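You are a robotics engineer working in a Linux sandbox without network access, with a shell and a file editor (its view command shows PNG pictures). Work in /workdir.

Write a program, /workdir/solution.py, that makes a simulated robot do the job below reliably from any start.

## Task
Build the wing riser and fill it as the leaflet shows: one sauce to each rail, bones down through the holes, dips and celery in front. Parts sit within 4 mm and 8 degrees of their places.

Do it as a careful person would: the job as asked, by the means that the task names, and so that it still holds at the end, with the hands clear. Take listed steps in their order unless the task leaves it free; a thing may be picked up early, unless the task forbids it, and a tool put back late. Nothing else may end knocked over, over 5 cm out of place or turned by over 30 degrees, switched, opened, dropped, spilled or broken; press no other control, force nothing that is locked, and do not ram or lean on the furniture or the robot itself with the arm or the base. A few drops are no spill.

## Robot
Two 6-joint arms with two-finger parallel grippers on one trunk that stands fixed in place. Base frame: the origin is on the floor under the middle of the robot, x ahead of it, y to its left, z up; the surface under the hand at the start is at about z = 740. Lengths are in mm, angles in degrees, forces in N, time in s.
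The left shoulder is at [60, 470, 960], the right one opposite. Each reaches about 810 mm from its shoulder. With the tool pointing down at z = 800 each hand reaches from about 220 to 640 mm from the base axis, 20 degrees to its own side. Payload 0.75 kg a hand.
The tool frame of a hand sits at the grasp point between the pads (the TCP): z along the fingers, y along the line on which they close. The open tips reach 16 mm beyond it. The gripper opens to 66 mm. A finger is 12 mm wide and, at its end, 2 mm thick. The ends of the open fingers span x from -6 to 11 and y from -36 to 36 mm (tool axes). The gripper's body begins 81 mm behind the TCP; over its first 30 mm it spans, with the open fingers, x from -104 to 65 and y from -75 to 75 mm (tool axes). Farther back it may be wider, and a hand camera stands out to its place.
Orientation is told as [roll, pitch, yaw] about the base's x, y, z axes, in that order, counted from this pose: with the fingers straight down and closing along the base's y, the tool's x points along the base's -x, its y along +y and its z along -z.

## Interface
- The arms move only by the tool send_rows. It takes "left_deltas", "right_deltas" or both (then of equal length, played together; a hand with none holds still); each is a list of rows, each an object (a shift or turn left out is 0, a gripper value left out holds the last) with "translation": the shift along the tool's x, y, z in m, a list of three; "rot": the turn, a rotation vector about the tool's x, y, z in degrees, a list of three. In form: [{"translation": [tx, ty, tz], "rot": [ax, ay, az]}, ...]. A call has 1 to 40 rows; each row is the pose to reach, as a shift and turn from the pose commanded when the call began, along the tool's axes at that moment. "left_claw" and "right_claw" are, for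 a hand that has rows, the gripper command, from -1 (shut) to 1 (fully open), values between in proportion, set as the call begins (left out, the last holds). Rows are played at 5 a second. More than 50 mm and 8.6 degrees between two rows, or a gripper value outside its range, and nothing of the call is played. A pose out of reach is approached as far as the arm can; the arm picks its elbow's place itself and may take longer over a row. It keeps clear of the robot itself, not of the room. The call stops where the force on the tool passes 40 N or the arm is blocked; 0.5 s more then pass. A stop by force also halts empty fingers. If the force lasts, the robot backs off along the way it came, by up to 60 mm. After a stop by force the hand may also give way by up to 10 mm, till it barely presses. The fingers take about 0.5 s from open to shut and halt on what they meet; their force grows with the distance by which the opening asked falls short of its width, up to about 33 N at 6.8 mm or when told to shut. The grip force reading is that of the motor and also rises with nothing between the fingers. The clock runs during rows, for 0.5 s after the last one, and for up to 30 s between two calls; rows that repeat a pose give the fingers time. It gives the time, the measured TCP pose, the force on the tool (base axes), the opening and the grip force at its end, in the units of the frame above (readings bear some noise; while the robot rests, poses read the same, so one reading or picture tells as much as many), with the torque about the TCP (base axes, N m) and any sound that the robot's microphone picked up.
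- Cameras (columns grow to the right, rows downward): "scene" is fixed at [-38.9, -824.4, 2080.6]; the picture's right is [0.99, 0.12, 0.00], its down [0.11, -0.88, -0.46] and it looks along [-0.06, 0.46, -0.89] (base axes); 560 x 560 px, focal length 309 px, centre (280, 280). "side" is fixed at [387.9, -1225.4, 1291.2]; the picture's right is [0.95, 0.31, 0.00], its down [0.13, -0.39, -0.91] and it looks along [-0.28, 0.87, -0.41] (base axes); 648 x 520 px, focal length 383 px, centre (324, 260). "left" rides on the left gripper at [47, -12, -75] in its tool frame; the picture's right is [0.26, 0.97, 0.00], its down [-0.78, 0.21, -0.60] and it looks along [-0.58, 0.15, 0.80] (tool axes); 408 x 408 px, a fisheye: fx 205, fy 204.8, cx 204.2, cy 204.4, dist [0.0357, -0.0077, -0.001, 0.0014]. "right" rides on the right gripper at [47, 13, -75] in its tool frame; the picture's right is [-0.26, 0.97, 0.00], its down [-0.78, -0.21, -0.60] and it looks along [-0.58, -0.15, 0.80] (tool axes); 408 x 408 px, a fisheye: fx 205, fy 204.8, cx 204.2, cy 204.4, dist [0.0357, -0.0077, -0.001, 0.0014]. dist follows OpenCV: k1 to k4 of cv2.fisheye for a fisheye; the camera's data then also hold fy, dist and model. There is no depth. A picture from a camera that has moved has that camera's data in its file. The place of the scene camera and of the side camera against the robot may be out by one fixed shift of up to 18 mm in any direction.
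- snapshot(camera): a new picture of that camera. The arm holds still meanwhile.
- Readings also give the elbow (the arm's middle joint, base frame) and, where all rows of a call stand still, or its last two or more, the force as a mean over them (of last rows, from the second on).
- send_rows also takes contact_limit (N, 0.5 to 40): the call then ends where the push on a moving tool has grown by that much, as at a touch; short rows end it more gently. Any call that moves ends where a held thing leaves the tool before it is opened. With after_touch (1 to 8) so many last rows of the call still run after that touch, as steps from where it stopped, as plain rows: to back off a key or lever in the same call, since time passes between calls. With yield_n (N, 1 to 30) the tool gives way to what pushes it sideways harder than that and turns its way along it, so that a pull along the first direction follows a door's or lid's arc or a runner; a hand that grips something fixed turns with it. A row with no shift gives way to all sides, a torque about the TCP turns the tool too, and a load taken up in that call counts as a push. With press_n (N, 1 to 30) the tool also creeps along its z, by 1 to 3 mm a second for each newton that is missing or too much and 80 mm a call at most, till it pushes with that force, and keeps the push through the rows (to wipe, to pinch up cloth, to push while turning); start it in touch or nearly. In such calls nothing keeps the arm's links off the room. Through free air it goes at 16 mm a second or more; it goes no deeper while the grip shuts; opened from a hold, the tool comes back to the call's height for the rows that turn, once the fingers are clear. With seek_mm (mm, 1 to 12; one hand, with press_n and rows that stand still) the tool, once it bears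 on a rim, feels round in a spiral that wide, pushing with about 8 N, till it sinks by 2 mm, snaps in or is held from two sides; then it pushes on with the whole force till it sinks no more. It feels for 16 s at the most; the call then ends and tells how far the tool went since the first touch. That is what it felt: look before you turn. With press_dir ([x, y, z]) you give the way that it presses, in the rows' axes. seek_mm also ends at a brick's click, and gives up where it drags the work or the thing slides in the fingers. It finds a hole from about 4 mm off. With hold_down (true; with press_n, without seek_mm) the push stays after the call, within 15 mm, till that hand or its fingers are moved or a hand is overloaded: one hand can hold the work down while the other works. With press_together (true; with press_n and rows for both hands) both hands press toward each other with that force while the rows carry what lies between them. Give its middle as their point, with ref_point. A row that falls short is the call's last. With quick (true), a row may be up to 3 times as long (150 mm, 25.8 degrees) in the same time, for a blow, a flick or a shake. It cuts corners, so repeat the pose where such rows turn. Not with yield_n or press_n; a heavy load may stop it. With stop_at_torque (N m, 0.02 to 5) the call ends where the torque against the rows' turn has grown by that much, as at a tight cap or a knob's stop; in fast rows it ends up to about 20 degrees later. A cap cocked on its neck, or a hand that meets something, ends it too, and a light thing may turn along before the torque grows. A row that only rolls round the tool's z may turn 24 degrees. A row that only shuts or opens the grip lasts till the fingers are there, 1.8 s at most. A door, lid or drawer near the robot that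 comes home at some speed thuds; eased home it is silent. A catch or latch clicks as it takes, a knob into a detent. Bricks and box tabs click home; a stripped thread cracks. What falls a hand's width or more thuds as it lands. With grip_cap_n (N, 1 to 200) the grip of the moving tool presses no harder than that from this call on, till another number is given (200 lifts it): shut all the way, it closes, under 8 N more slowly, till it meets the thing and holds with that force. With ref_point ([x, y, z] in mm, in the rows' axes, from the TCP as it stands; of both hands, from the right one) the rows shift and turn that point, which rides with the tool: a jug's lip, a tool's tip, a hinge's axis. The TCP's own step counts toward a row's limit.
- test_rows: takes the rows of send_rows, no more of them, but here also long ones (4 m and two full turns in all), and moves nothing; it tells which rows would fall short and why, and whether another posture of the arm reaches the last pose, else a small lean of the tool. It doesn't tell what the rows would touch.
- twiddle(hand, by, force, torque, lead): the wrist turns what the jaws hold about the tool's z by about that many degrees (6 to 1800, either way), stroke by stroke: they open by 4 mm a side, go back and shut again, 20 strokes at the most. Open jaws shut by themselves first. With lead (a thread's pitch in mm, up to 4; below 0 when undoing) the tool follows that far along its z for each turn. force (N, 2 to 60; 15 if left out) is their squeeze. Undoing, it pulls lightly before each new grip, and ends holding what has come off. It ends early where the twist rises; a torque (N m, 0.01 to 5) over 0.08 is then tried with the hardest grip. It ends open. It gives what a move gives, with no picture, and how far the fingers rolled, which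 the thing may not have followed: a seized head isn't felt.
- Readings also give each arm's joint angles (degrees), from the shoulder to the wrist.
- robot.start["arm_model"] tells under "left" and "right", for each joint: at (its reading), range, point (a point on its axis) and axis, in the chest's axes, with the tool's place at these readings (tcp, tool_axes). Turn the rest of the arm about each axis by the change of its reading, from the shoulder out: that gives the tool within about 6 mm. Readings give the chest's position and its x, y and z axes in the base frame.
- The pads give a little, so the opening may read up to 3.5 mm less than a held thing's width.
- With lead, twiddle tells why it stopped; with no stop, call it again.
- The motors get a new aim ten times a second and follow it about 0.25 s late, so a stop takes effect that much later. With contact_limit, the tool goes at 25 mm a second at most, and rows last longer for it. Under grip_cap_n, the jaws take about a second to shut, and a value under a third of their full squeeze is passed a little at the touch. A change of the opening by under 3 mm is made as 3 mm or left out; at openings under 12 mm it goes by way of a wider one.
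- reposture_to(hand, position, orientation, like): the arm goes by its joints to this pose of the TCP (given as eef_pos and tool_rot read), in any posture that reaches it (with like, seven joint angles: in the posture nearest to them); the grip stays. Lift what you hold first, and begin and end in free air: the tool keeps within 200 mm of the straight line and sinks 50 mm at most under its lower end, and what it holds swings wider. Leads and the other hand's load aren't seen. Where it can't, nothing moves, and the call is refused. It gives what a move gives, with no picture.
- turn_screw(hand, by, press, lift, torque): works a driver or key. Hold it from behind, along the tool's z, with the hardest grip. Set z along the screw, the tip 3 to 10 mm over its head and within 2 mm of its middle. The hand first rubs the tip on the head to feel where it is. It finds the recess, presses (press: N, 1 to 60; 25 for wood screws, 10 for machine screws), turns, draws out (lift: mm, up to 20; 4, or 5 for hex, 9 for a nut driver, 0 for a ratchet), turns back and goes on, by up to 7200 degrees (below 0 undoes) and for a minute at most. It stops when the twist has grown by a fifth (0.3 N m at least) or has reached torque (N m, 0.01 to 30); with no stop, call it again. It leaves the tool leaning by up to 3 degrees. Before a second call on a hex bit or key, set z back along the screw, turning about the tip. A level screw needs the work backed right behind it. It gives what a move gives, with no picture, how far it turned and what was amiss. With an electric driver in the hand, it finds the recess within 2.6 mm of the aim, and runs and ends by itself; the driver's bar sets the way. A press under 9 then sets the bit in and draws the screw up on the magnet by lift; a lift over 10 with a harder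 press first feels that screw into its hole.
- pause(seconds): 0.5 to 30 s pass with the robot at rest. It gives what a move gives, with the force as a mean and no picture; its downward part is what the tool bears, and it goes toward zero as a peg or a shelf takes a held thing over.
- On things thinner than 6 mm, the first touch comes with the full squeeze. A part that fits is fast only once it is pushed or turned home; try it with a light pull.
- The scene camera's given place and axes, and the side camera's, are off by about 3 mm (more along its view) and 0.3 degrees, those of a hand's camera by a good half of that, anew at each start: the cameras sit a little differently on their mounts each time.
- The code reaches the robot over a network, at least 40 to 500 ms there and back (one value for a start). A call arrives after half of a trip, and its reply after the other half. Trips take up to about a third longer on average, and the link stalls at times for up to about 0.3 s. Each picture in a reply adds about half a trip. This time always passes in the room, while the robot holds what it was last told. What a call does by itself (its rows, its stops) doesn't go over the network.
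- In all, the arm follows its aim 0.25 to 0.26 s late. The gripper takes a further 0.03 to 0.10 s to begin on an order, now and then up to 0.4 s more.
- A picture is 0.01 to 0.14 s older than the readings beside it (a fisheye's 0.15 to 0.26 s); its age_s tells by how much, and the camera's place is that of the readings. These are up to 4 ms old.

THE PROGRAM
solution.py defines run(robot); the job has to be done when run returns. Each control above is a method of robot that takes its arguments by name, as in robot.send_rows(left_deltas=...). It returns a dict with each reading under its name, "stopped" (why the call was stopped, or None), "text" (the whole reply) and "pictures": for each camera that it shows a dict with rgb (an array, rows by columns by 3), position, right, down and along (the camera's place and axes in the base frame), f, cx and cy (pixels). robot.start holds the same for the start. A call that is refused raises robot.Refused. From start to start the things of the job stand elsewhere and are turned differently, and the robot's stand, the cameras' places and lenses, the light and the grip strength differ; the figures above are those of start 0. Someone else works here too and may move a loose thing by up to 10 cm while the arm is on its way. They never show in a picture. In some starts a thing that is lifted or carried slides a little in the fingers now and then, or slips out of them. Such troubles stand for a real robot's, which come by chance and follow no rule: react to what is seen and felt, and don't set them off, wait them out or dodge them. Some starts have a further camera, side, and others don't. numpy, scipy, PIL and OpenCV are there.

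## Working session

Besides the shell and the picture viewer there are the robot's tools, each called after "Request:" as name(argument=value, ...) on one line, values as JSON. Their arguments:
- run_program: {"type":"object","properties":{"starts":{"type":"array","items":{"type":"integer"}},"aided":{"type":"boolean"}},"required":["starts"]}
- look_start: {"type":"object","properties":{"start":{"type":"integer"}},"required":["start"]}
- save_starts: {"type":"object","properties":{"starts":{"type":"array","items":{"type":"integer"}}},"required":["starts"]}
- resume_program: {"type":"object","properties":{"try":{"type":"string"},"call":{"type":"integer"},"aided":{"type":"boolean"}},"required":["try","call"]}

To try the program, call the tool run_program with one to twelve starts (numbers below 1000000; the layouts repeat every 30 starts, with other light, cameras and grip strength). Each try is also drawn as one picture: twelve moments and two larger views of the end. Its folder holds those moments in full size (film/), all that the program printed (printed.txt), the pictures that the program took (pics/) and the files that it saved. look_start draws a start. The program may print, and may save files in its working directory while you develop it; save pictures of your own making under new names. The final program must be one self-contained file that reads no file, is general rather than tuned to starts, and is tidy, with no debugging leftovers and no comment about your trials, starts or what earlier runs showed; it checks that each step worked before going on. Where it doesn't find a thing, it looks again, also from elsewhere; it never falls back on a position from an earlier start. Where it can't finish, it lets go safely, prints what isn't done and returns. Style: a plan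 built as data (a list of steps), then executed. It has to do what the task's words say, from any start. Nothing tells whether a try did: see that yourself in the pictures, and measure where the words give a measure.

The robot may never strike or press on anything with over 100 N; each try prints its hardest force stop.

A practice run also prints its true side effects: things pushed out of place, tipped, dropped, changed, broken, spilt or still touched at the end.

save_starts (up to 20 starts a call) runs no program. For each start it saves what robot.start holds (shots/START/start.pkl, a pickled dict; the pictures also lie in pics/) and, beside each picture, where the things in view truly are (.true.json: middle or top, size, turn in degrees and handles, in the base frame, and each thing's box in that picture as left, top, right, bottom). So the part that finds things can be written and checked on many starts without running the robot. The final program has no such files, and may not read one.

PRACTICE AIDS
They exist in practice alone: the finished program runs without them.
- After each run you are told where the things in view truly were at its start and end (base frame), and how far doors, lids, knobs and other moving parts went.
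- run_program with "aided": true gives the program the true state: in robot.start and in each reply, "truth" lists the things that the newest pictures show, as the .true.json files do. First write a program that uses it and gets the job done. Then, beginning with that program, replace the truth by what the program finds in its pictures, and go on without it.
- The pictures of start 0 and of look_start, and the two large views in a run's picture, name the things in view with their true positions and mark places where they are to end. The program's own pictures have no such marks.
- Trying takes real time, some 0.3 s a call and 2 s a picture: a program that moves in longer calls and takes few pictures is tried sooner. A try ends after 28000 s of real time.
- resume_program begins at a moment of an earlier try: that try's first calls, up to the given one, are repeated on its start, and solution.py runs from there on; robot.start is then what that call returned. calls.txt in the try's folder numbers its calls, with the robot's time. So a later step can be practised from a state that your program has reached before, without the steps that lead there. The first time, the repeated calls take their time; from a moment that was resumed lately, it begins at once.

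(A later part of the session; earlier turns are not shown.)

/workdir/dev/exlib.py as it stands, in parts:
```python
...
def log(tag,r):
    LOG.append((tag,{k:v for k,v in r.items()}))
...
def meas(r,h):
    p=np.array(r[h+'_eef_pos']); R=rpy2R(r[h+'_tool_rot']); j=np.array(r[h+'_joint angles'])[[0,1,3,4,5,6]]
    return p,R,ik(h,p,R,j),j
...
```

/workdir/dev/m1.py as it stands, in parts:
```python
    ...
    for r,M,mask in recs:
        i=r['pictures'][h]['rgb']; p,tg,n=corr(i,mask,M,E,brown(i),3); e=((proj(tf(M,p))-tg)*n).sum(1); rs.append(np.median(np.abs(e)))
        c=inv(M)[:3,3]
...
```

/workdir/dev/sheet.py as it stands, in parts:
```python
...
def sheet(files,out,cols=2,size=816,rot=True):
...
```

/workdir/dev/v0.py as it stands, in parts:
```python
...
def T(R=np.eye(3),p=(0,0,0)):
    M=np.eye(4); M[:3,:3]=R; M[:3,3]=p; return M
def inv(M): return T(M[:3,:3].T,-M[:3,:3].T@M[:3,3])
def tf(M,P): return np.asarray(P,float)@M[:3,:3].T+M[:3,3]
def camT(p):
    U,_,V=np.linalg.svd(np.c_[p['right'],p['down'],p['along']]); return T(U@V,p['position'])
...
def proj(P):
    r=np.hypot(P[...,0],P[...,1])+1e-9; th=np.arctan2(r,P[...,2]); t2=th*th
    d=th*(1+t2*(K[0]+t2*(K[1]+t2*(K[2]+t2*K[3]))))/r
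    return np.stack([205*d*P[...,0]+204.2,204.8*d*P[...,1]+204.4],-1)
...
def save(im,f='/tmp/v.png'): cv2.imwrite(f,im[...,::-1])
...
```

Request:
run_program(starts=[10], aided=true)

```text
start 10: the program crashed; ended at 684 s after 227 calls; force stops 0; side effects: none; picture: runs/008_start10/film.png
truly, at the start (base frame, mm): wing riser board middle [512.0, 10.0, 752.0], turned -90.0 degrees; drip pan middle [415.0, 268.0, 752.0], turned -90.0 degrees; stepped side middle [419.0, 427.0, 802.0], turned -90.0 degrees; stepped side middle [419.0, 383.0, 802.0], turned -90.0 degrees; wing rail middle [520.0, 315.0, 757.0], turned -90.0 degrees; buffalo chicken lollipop middle [492.0, -238.0, 760.0], turned -90.0 degrees; buffalo chicken lollipop middle [592.0, -299.0, 760.0], turned -90.0 degrees; buffalo chicken lollipop middle [393.0, -178.0, 760.0], turned -90.0 degrees; wing rail middle [576.0, 315.0, 757.0], turned -90.0 degrees; barbecue chicken lollipop middle [593.0, -179.0, 760.0], turned -90.0 degrees; barbecue chicken lollipop middle [392.0, -237.0, 760.0], turned -90.0 degrees; barbecue chicken lollipop middle [492.0, -298.0, 760.0], turned -90.0 degrees; wing rail middle [632.0, 315.0, 757.0], turned -90.0 degrees; lemon chicken lollipop middle [392.0, -297.0, 760.0], turned -90.0 degrees; lemon chicken lollipop middle [493.0, -178.0, 760.0], turned -90.0 degrees; lemon chicken lollipop middle [592.0, -239.0, 760.0], turned -90.0 degrees
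truly, at the end (base frame, mm): wing riser board middle [512.0, 10.0, 752.0], turned -90.0 degrees; drip pan middle [415.0, 268.0, 752.0], turned -90.0 degrees; stepped side middle [419.0, 427.0, 802.0], turned -90.0 degrees; stepped side middle [419.0, 383.0, 802.0], turned -90.0 degrees; wing rail middle [520.0, 315.0, 757.0], turned -90.0 degrees; buffalo chicken lollipop middle [492.0, -238.0, 760.0], turned -90.0 degrees; buffalo chicken lollipop middle [592.0, -299.0, 760.0], turned -90.0 degrees; buffalo chicken lollipop middle [393.0, -178.0, 760.0], turned -90.0 degrees; wing rail middle [576.0, 315.0, 757.0], turned -90.0 degrees; barbecue chicken lollipop middle [593.0, -179.0, 760.0], turned -90.0 degrees; barbecue chicken lollipop middle [392.0, -237.0, 760.0], turned -90.0 degrees; barbecue chicken lollipop middle [492.0, -298.0, 760.0], turned -90.0 degrees; wing rail middle [632.0, 315.0, 757.0], turned -90.0 degrees; lemon chicken lollipop middle [392.0, -297.0, 760.0], turned -90.0 degrees; lemon chicken lollipop middle [493.0, -178.0, 760.0], turned -90.0 degrees; lemon chicken lollipop middle [592.0, -239.0, 760.0], turned -90.0 degrees
left 1 66.0 0.1
left 0.5 50.0 0.1
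left 0 33.0 0.1
left -0.5 16.0 0.0
left -1 0.0 26.2
right 1 66.0 0.1
right 0.5 50.0 0.1
right 0 33.0 0.1
right -0.5 17.0 0.0
right -1 0.0 26.1
Traceback (most recent call last):
  File "solution.py", line 99, in run
    go('left',p,r_,0); s=robot.snapshot(camera='right'); s.pop('truth'); LOG.append(('x',s))
    ~~^^^^^^^^^^^^^^^
  File "solution.py", line 71, in go
    r=A[h].path([A[h].q+u,q+u,q])
                          ~^~
TypeError: unsupported operand type(s) for +: 'NoneType' and 'int'
```

```bash
cd /workdir/dev; ls ../runs/008_start10/pics/*.png | tail -20 | xargs -n1 basename | tr '\n' ' '; python3 - <<'EOF'
import glob,sheet
f=sorted(glob.glob('../runs/008_start10/pics/*.png'))
sheet.sheet([f[-1],f[-2],f[-3],f[-4],f[-5],f[-6],f[-8],f[-10]],'/tmp/v.png',4,480)
EOF
```

```text
229_left.png 232_left.png 234_right.png 237_left.png 239_left.png 241_left.png 243_left.png 245_left.png 247_left.png 249_right.png 251_right.png 253_right.png 255_right.png 257_right.png 259_right.png 262_right.png 265_left.png 266_right.png 268_left.png 269_right.png 
```

View /tmp/v.png

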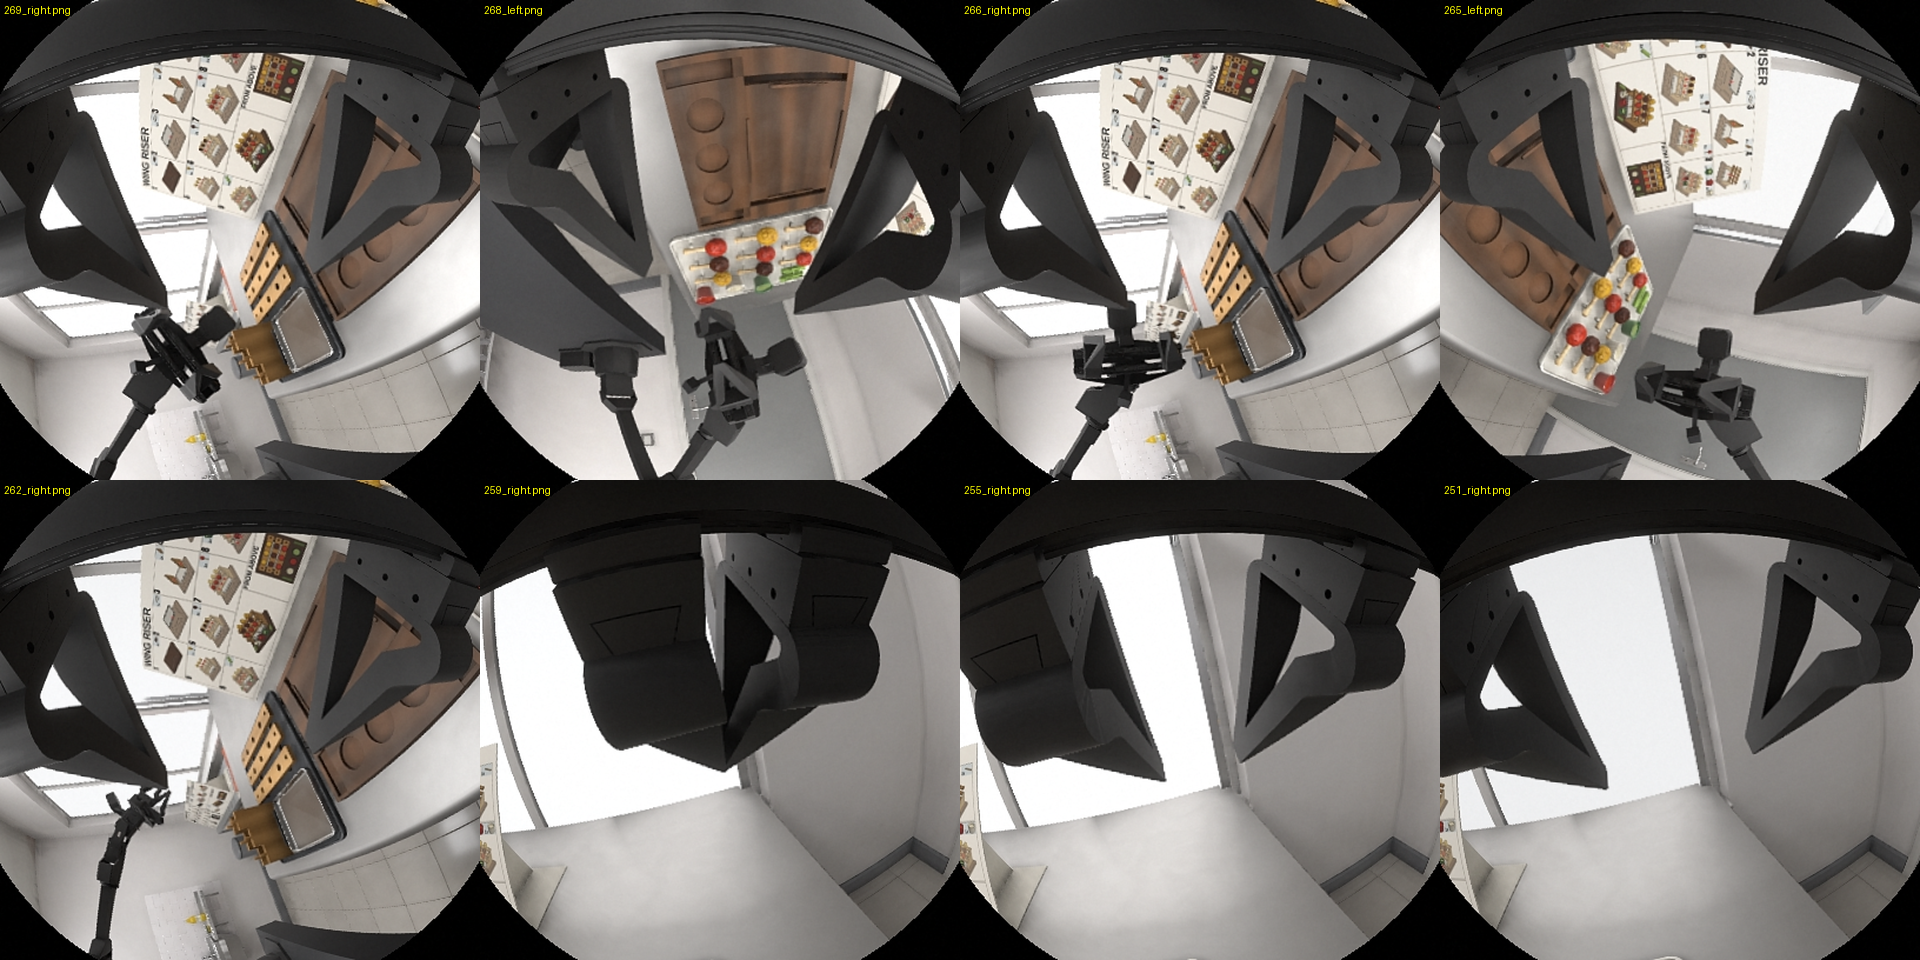

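```bash
cd /workdir/dev; cat > m2.py <<'EOF'
from v0 import *
L=pickle.load(open('../runs/008_start10/log.pkl','rb'))
F=[r for t,r in L if t=='fright']
ims=[]
for r in (F[0],F[2]):
    im=r['pictures']['right']['rgb'][130:400]; im=(255*(im/255.)**.5).astype(np.uint8)
    im=cv2.resize(im,None,fx=4,fy=4,interpolation=cv2.INTER_CUBIC)
    for x in range(0,408,20):
        cv2.putText(im,str(x),(x*4-8,10),0,.4,(255,0,0),1)
        for y in range(140,400,20): cv2.circle(im,(x*4+2,(y-130)*4+2),1,(0,255,0),-1); cv2.putText(im,str(y),(0,(y-130)*4+4),0,.4,(255,0,0),1)
    ims.append(im[:960])
save(np.vstack(ims))
EOF
python3 m2.py
```

```text
(no output)
```

View /tmp/v.png

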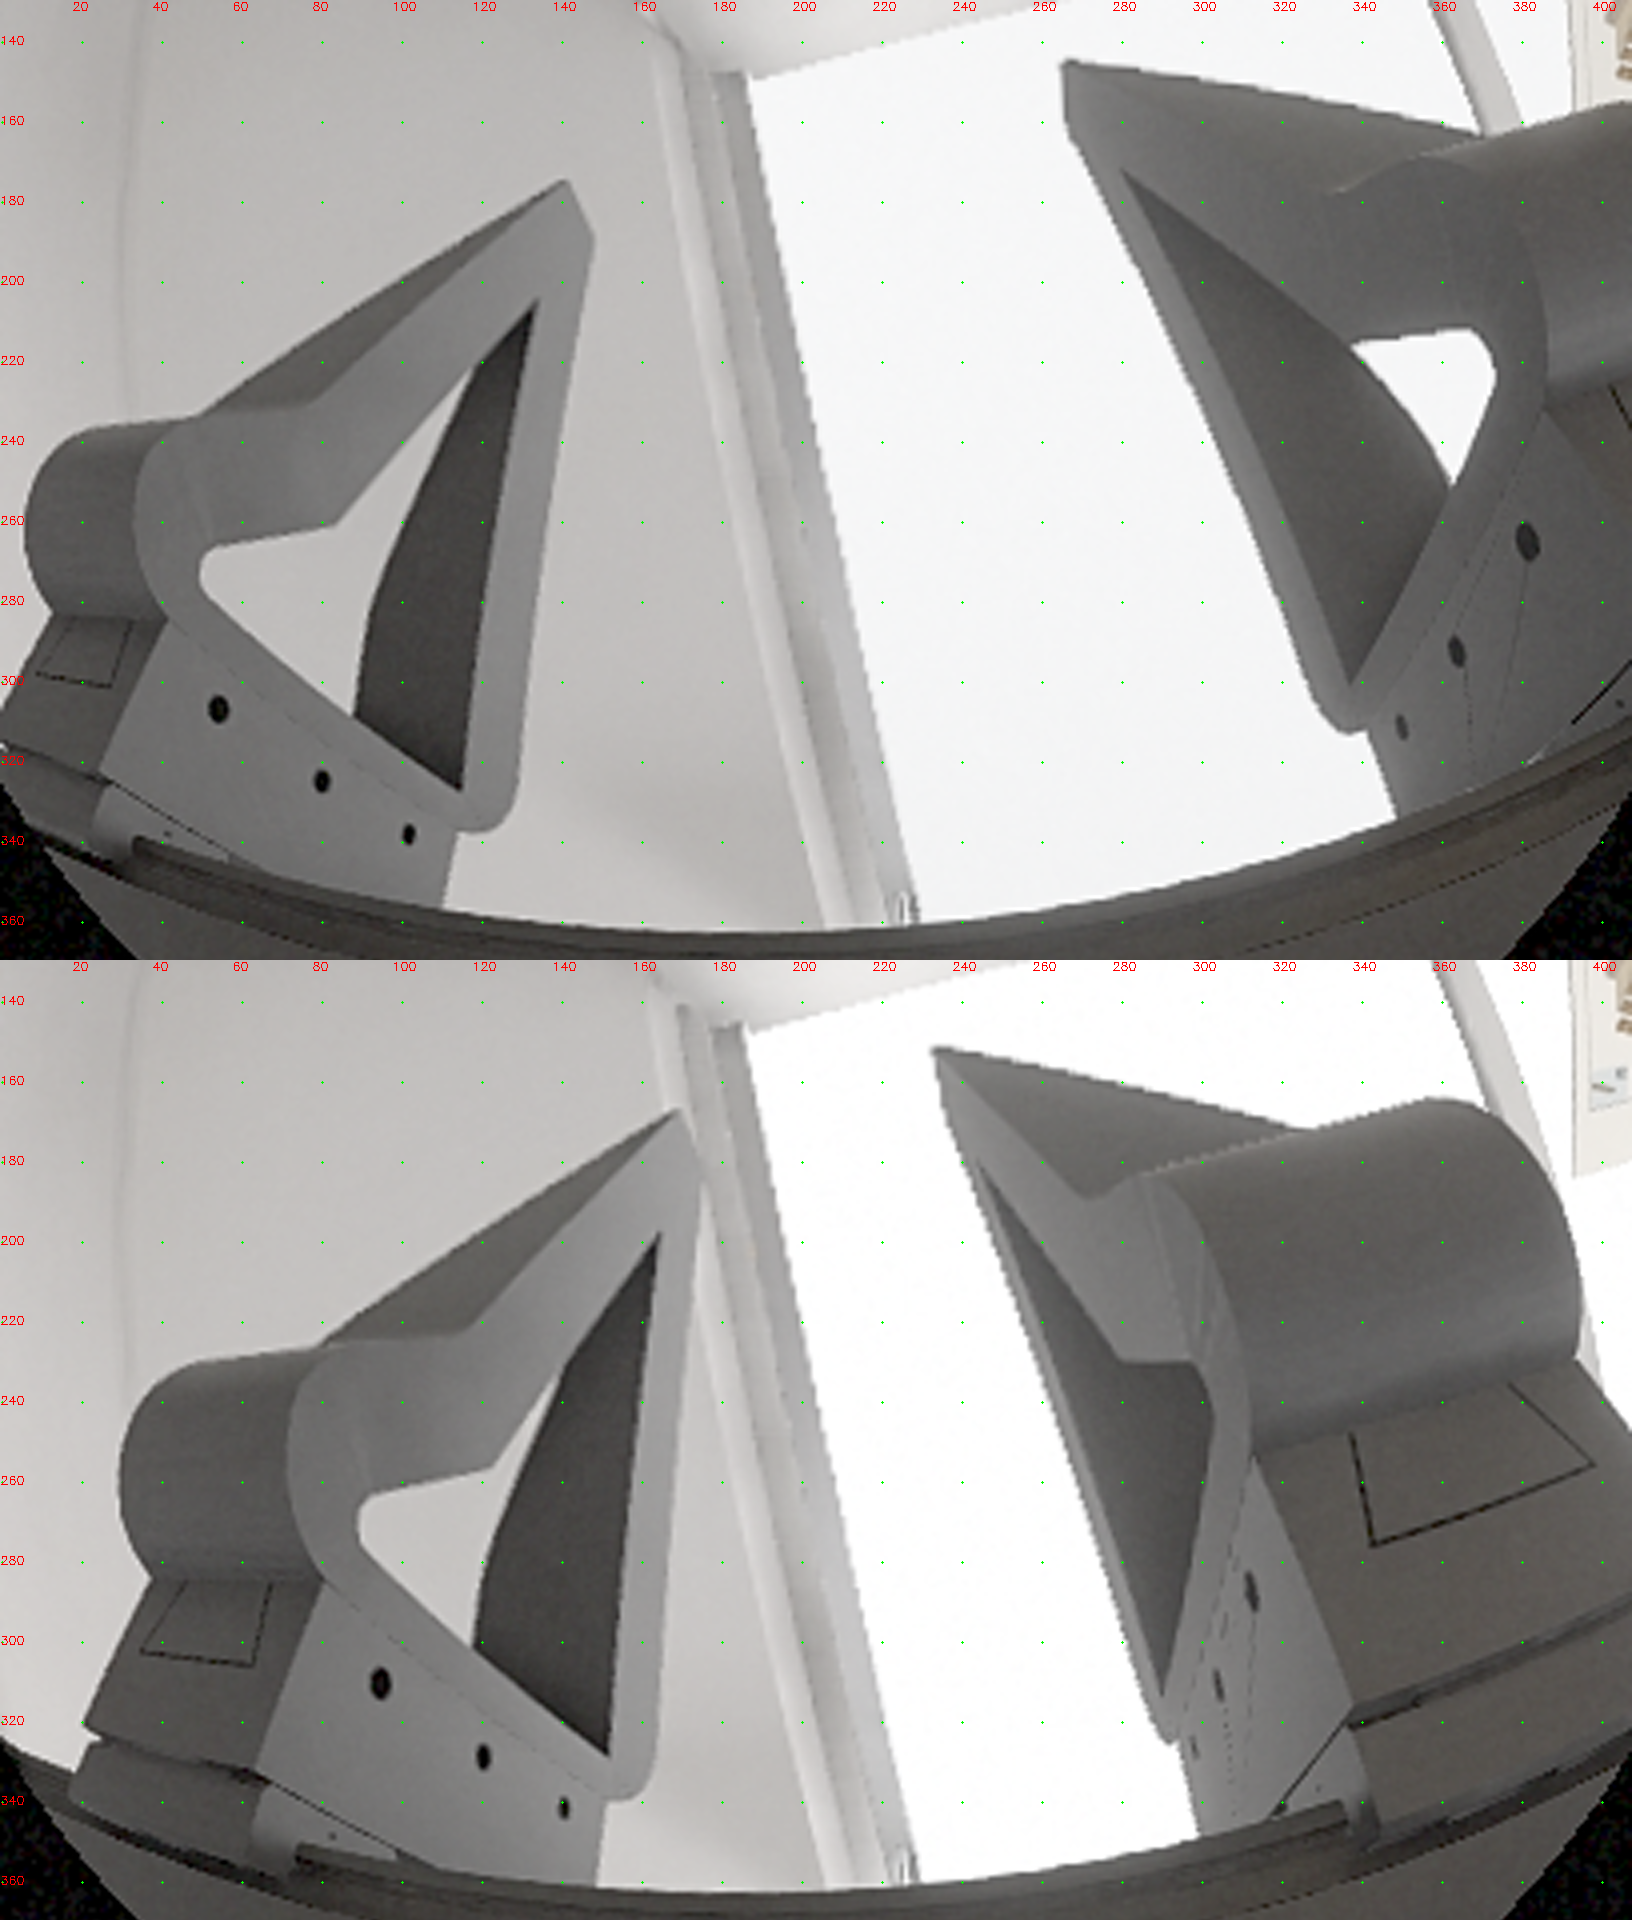

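```bash
cd /workdir/dev; cat > m3.py <<'EOF'
from v0 import *
L=pickle.load(open('../runs/008_start10/log.pkl','rb'))
r=[r for t,r in L if t=='fright'][0]
p,R,q,j=meas(r,'right'); M=inv(camT(r['pictures']['right']))@T(R,p); print(inv(M))
pts=dict(A=[(141.2,174.5), (265,144.8), (169,166.8), (232.5,151.5)],B=[(147.7,189), (265.5,162), (175.3,183.5), (234.5,166.5)],C=[(134,204), (280,172), (164.3,197), (243.5,179)],
D=[(114.5,327.5), (337,300), (151.5,328.5), (290,313.5)],E=[(54,306.5), (381,264.5), (94.3,310.3), (312,288)],F=[(101.3,337.8), (349.5,311), (140.3,341.5), (298.3,326.5)],
G=[(41,284), (386,231), (80,286), (312.5,252.5)],H=[(12.5,282.5), None, (37,284), (393.5,229)],I=[(76,231), (333,178), (116.5,223), (271.5,189)],J=[(113.5,338), (341,312), (151,339.5), (293.5,325)],K=[(25,323), None, (63,332), (336.5,315.5)],
M=[(50,233), (370,163.5), (80,226), (325,172)],N=[(83,260),None,(122.5,256),(280,229.5)],O=[(51,268),(369,213),(91,264),(300,231)],P=[(127,334),(330,309),(161,336),(288.5,322)],Q=[(100,260),None,(128,262),None],S=[(88,308),None,(118,301),None],U=[(40,240),(370,175),(80,229),(290,184)],V=[(20,238),None,(48,232),(362,164.5)])
for k,v in pts.items():
    f=lambda x:np.concatenate([proj(tf(M,[x[0],s*(w/2+x[1]),x[2]]))-u for (s,w),u in zip([(-1,66),(1,66),(-1,33),(1,33)],v) if u])
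    r=least_squares(f,[0,0,-20.]); print(k,r.x,np.abs(r.fun).max().round(1))
EOF
python3 m3.py
```

```text
[[ -0.26  -0.77  -0.58  47.6 ]
 [  0.97  -0.21  -0.15  12.26]
 [ -0.    -0.6    0.8  -75.39]
 [  0.     0.     0.     1.  ]]
A [ 8.05 -0.41 17.51] 0.8
B [-0.24 -1.21 15.61] 1.8
C [ 2.32  1.01 -0.71] 1.2
D [-15.55   5.85 -52.28] 1.6
E [ 11.99   6.66 -58.46] 1.7
F [-10.53   6.34 -58.58] 2.2
G [ 18.69   6.95 -55.49] 1.4
H [ 18.7   25.14 -55.49] 1.1
I [ 18.05   5.21 -34.32] 1.6
J [-16.91   6.25 -56.01] 1.5
K [ 18.66   6.82 -67.04] 1.3
M [ 18.3   20.8  -32.01] 1.6
N [ 10.15   5.28 -40.13] 1.0
O [ 18.33   6.69 -49.5 ] 1.1
P [-24.46   6.05 -51.85] 2.4
Q [-13.43  23.36 -20.36] 2.7
S [-15.    22.87 -42.53] 3.9
U [ 26.49   6.02 -46.34] 4.4
V [ 24.43  25.9  -40.6 ] 1.2
```

```bash
cd /workdir/dev
cat > m4.py <<'EOF'
from v0 import *
ims=[]
for s in range(30):
    st=pickle.load(open(f'../shots/{s}/start.pkl','rb'))
    for h in ['left','right']:
        im=st['pictures'][h]['rgb']; f=cv2.GaussianBlur(im,(0,0),1).astype(float)+3
        ok=(im.max(2)<245)&(im.min(2)>90)
        u=np.log(f[...,0]/f[...,1]); v=np.log(f[...,2]/f[...,1])
        g=im.astype(float).mean(2); lap=np.abs(cv2.Laplacian(g,cv2.CV_64F))[370:390,150:260]
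        print(s,h[0],'%.3f %.3f'%(np.median(u[ok]),np.median(v[ok])),'sat %.2f'%(im.min(2)>250).mean(),'nz %.1f'%np.median(lap),end=' | ')
    if s%2: print()
L=pickle.load(open('../runs/006_start3/log.pkl','rb'))
for t,r in L[1:9]:
    im=r['pictures'][t]['rgb']; f=cv2.GaussianBlur(im,(0,0),1).astype(float)+3
    ok=(im.max(2)<245)&(im.min(2)>130); u=np.log(f[...,0]/f[...,1]); v=np.log(f[...,2]/f[...,1]); print('%.3f %.3f'%(np.median(u[ok]),np.median(v[ok])),end=' | ')
# leaflets
from PIL import Image
W=Image.new('RGB',(1920,900))
for s in range(30):
    st=pickle.load(open(f'../shots/{s}/start.pkl','rb'))
    h='right' if s not in(5,15) else 'left'
    W.paste(Image.fromarray(st['pictures'][h]['rgb'][::-1,::-1][40:220,60:380]),((s%6)*320,(s//6)*180))
W.save('/tmp/v.png')
EOF
python3 m4.py
```

```text
0 l 0.016 -0.035 sat 0.12 nz 2.3 | 0 r 0.011 -0.010 sat 0.00 nz 1.3 | 1 l 0.006 -0.041 sat 0.00 nz 3.0 | 1 r 0.056 -0.066 sat 0.11 nz 1.3 | 
2 l 0.009 -0.046 sat 0.10 nz 2.0 | 2 r -0.040 -0.037 sat 0.09 nz 1.0 | 3 l 0.037 -0.024 sat 0.00 nz 1.3 | 3 r -0.016 -0.004 sat 0.01 nz 3.3 | 
4 l 0.000 -0.010 sat 0.01 nz 3.3 | 4 r 0.000 -0.010 sat 0.03 nz 4.0 | 5 l -0.016 -0.009 sat 0.00 nz 1.3 | 5 r 0.000 -0.014 sat 0.06 nz 1.7 | 
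6 l 0.026 -0.037 sat 0.11 nz 1.0 | 6 r 0.000 -0.008 sat 0.00 nz 2.0 | 7 l 0.053 -0.065 sat 0.00 nz 4.3 | 7 r -0.015 -0.064 sat 0.10 nz 0.7 | 
8 l -0.006 0.000 sat 0.00 nz 4.0 | 8 r 0.085 -0.037 sat 0.07 nz 4.3 | 9 l 0.078 -0.052 sat 0.00 nz 3.7 | 9 r 0.028 -0.039 sat 0.04 nz 2.7 | 
10 l 0.030 -0.039 sat 0.06 nz 3.3 | 10 r 0.025 -0.035 sat 0.03 nz 2.0 | 11 l 0.005 -0.031 sat 0.02 nz 1.7 | 11 r -0.005 0.013 sat 0.02 nz 2.0 | 
12 l 0.045 -0.014 sat 0.19 nz 1.3 | 12 r 0.026 -0.046 sat 0.09 nz 3.0 | 13 l 0.083 -0.085 sat 0.07 nz 2.3 | 13 r 0.046 -0.058 sat 0.00 nz 2.0 | 
14 l 0.017 -0.062 sat 0.00 nz 4.0 | 14 r 0.008 -0.052 sat 0.04 nz 2.7 | 15 l 0.062 -0.046 sat 0.04 nz 4.3 | 15 r 0.066 -0.035 sat 0.00 nz 3.3 | 
16 l 0.058 -0.056 sat 0.15 nz 2.3 | 16 r 0.081 -0.051 sat 0.00 nz 2.7 | 17 l 0.012 -0.031 sat 0.14 nz 3.0 | 17 r 0.039 -0.061 sat 0.11 nz 2.3 | 
18 l 0.105 -0.092 sat 0.00 nz 3.0 | 18 r 0.057 -0.071 sat 0.05 nz 1.7 | 19 l 0.061 -0.074 sat 0.00 nz 3.0 | 19 r 0.049 -0.088 sat 0.00 nz 1.7 | 
20 l -0.043 0.000 sat 0.02 nz 3.7 | 20 r -0.009 -0.012 sat 0.04 nz 2.0 | 21 l -0.015 -0.005 sat 0.00 nz 2.7 | 21 r 0.032 -0.038 sat 0.07 nz 1.3 | 
22 l -0.020 -0.006 sat 0.03 nz 3.3 | 22 r 0.011 -0.022 sat 0.01 nz 4.3 | 23 l 0.000 -0.013 sat 0.13 nz 1.7 | 23 r -0.015 0.000 sat 0.07 nz 1.3 | 
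24 l 0.018 -0.053 sat 0.14 nz 4.3 | 24 r 0.036 -0.069 sat 0.03 nz 3.0 | 25 l 0.037 -0.031 sat 0.00 nz 2.0 | 25 r 0.067 -0.058 sat 0.00 nz 2.3 | 
26 l 0.000 -0.025 sat 0.00 nz 2.7 | 26 r 0.039 -0.040 sat 0.00 nz 2.0 | 27 l 0.035 -0.050 sat 0.14 nz 1.7 | 27 r 0.030 -0.022 sat 0.00 nz 4.7 | 
28 l 0.015 -0.023 sat 0.05 nz 4.7 | 28 r 0.022 -0.032 sat 0.16 nz 2.0 | 29 l 0.070 -0.062 sat 0.09 nz 1.3 | 29 r 0.057 -0.027 sat 0.00 nz 2.0 | 
-0.017 0.000 | -0.016 0.000 | -0.025 0.017 | -0.020 0.010 | -0.016 0.000 | -0.017 0.000 | -0.021 0.010 | -0.020 0.006 | 
```

View /tmp/v.png

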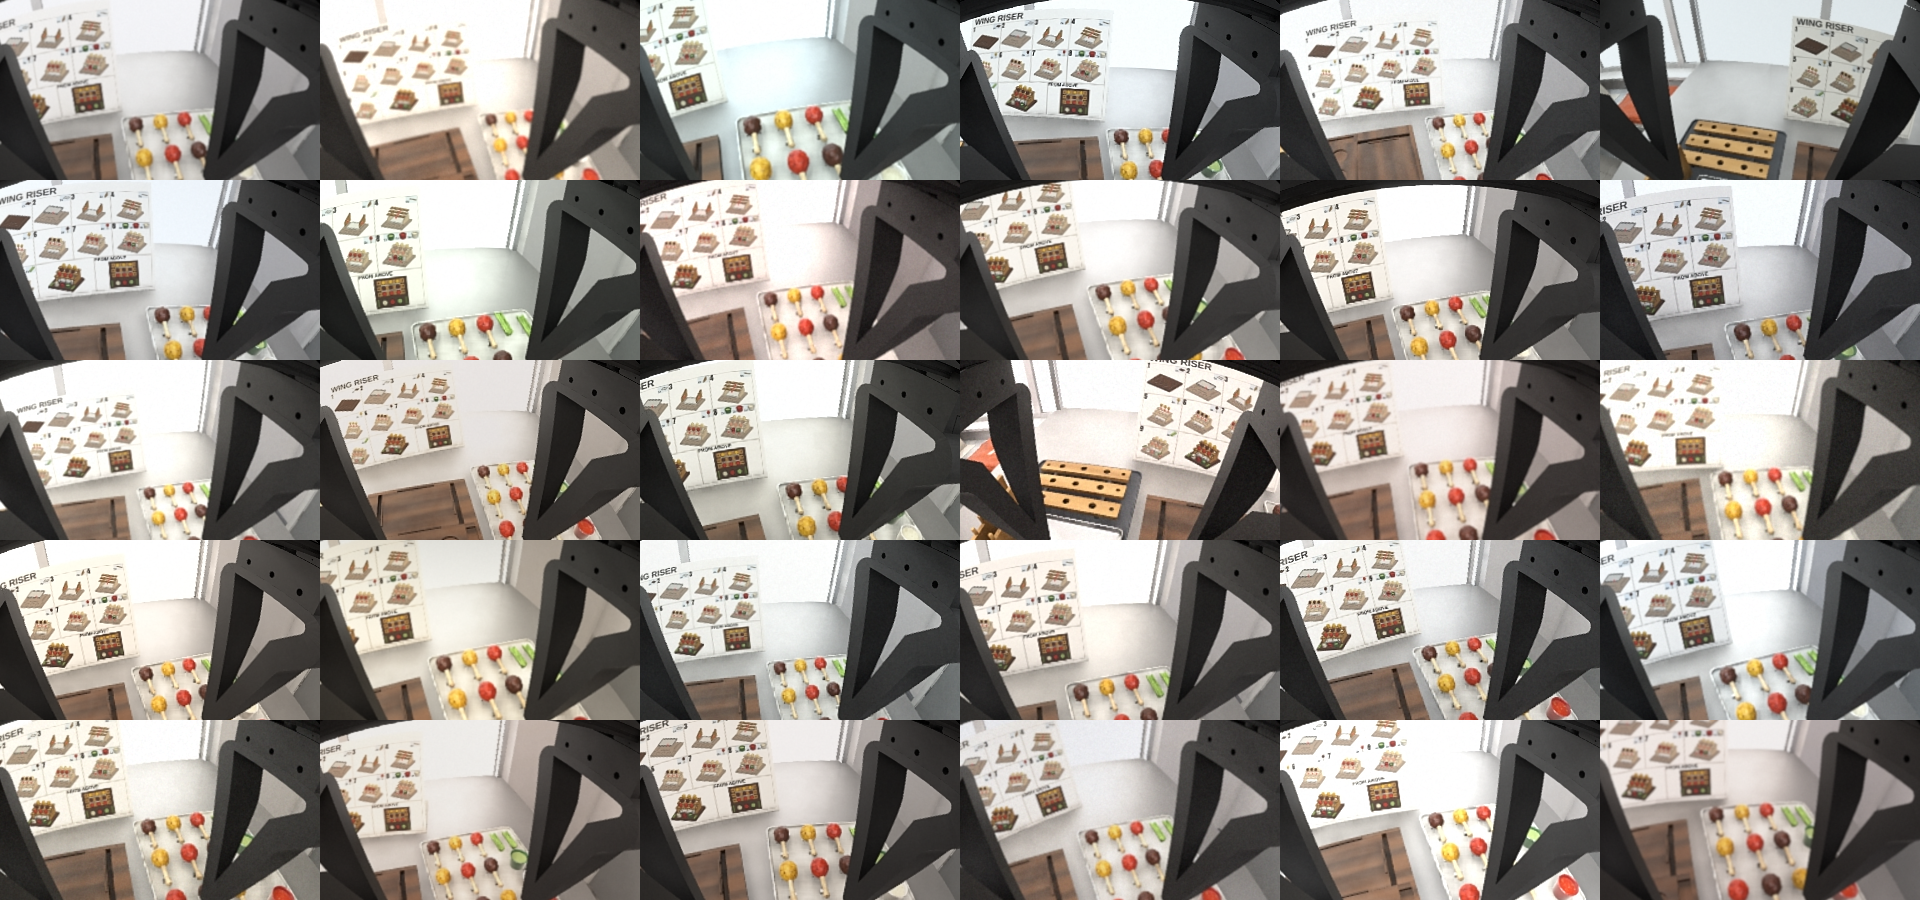

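```bash
cd /workdir/dev; cat > m5.py <<'EOF'
from v0 import *
def wb(im):
    f=cv2.GaussianBlur(im,(0,0),1).astype(float); ok=(im.max(2)<235)&(im.min(2)>90)
    return np.array([np.median(f[ok][:,i]/f[ok][:,1]) for i in range(3)])
C=np.full((2,700,900,3),255,np.uint8); C[:]=(200,220,255)
def add(im,w,k):
    f=cv2.GaussianBlur(im,(0,0),.8).astype(float)/w+6
    g=np.abs(cv2.Laplacian(cv2.GaussianBlur(im,(0,0),1.5).astype(np.float32),cv2.CV_32F)).sum(2); gx=np.abs(np.gradient(f,axis=0)).sum(2)+np.abs(np.gradient(f,axis=1)).sum(2)
    ok=(gx<14)&(f.max(2)>35); ok[300:]=False
    u=np.log(f[...,0]/f[...,1])[ok]; v=np.log(f[...,1]/f[...,2])[ok]
    x=np.clip((u+.8)*350,0,899).astype(int); y=np.clip(699-(v+.3)*350,0,699).astype(int); C[k,y,x]=im[ok]
for s in range(30):
    st=pickle.load(open(f'../shots/{s}/start.pkl','rb'))
    for h in ['left','right']:
        im=st['pictures'][h]['rgb']; add(im,wb(im),0)
L=pickle.load(open('../runs/008_start10/log.pkl','rb'))
w={h:wb(L[0][1]['pictures'][h]['rgb']) for h in ['left','right']}
for t,r in L[1:]:
    if t in w: add(r['pictures'][t]['rgb'],w[t],1)
for k in range(2):
    for u in np.arange(-.6,1.8,.2):
        cv2.putText(C[k],'%.1f'%u,(int((u+.8)*350)-10,690),0,.4,(0,0,0),1)
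        for v in np.arange(-.2,1.7,.2): cv2.circle(C[k],(int((u+.8)*350),int(699-(v+.3)*350)),1,(0,0,255),-1); cv2.putText(C[k],'%.1f'%v,(0,int(699-(v+.3)*350)+4),0,.4,(0,0,0),1)
save(np.hstack(C))
EOF
python3 m5.py
```

```text
(no output)
```

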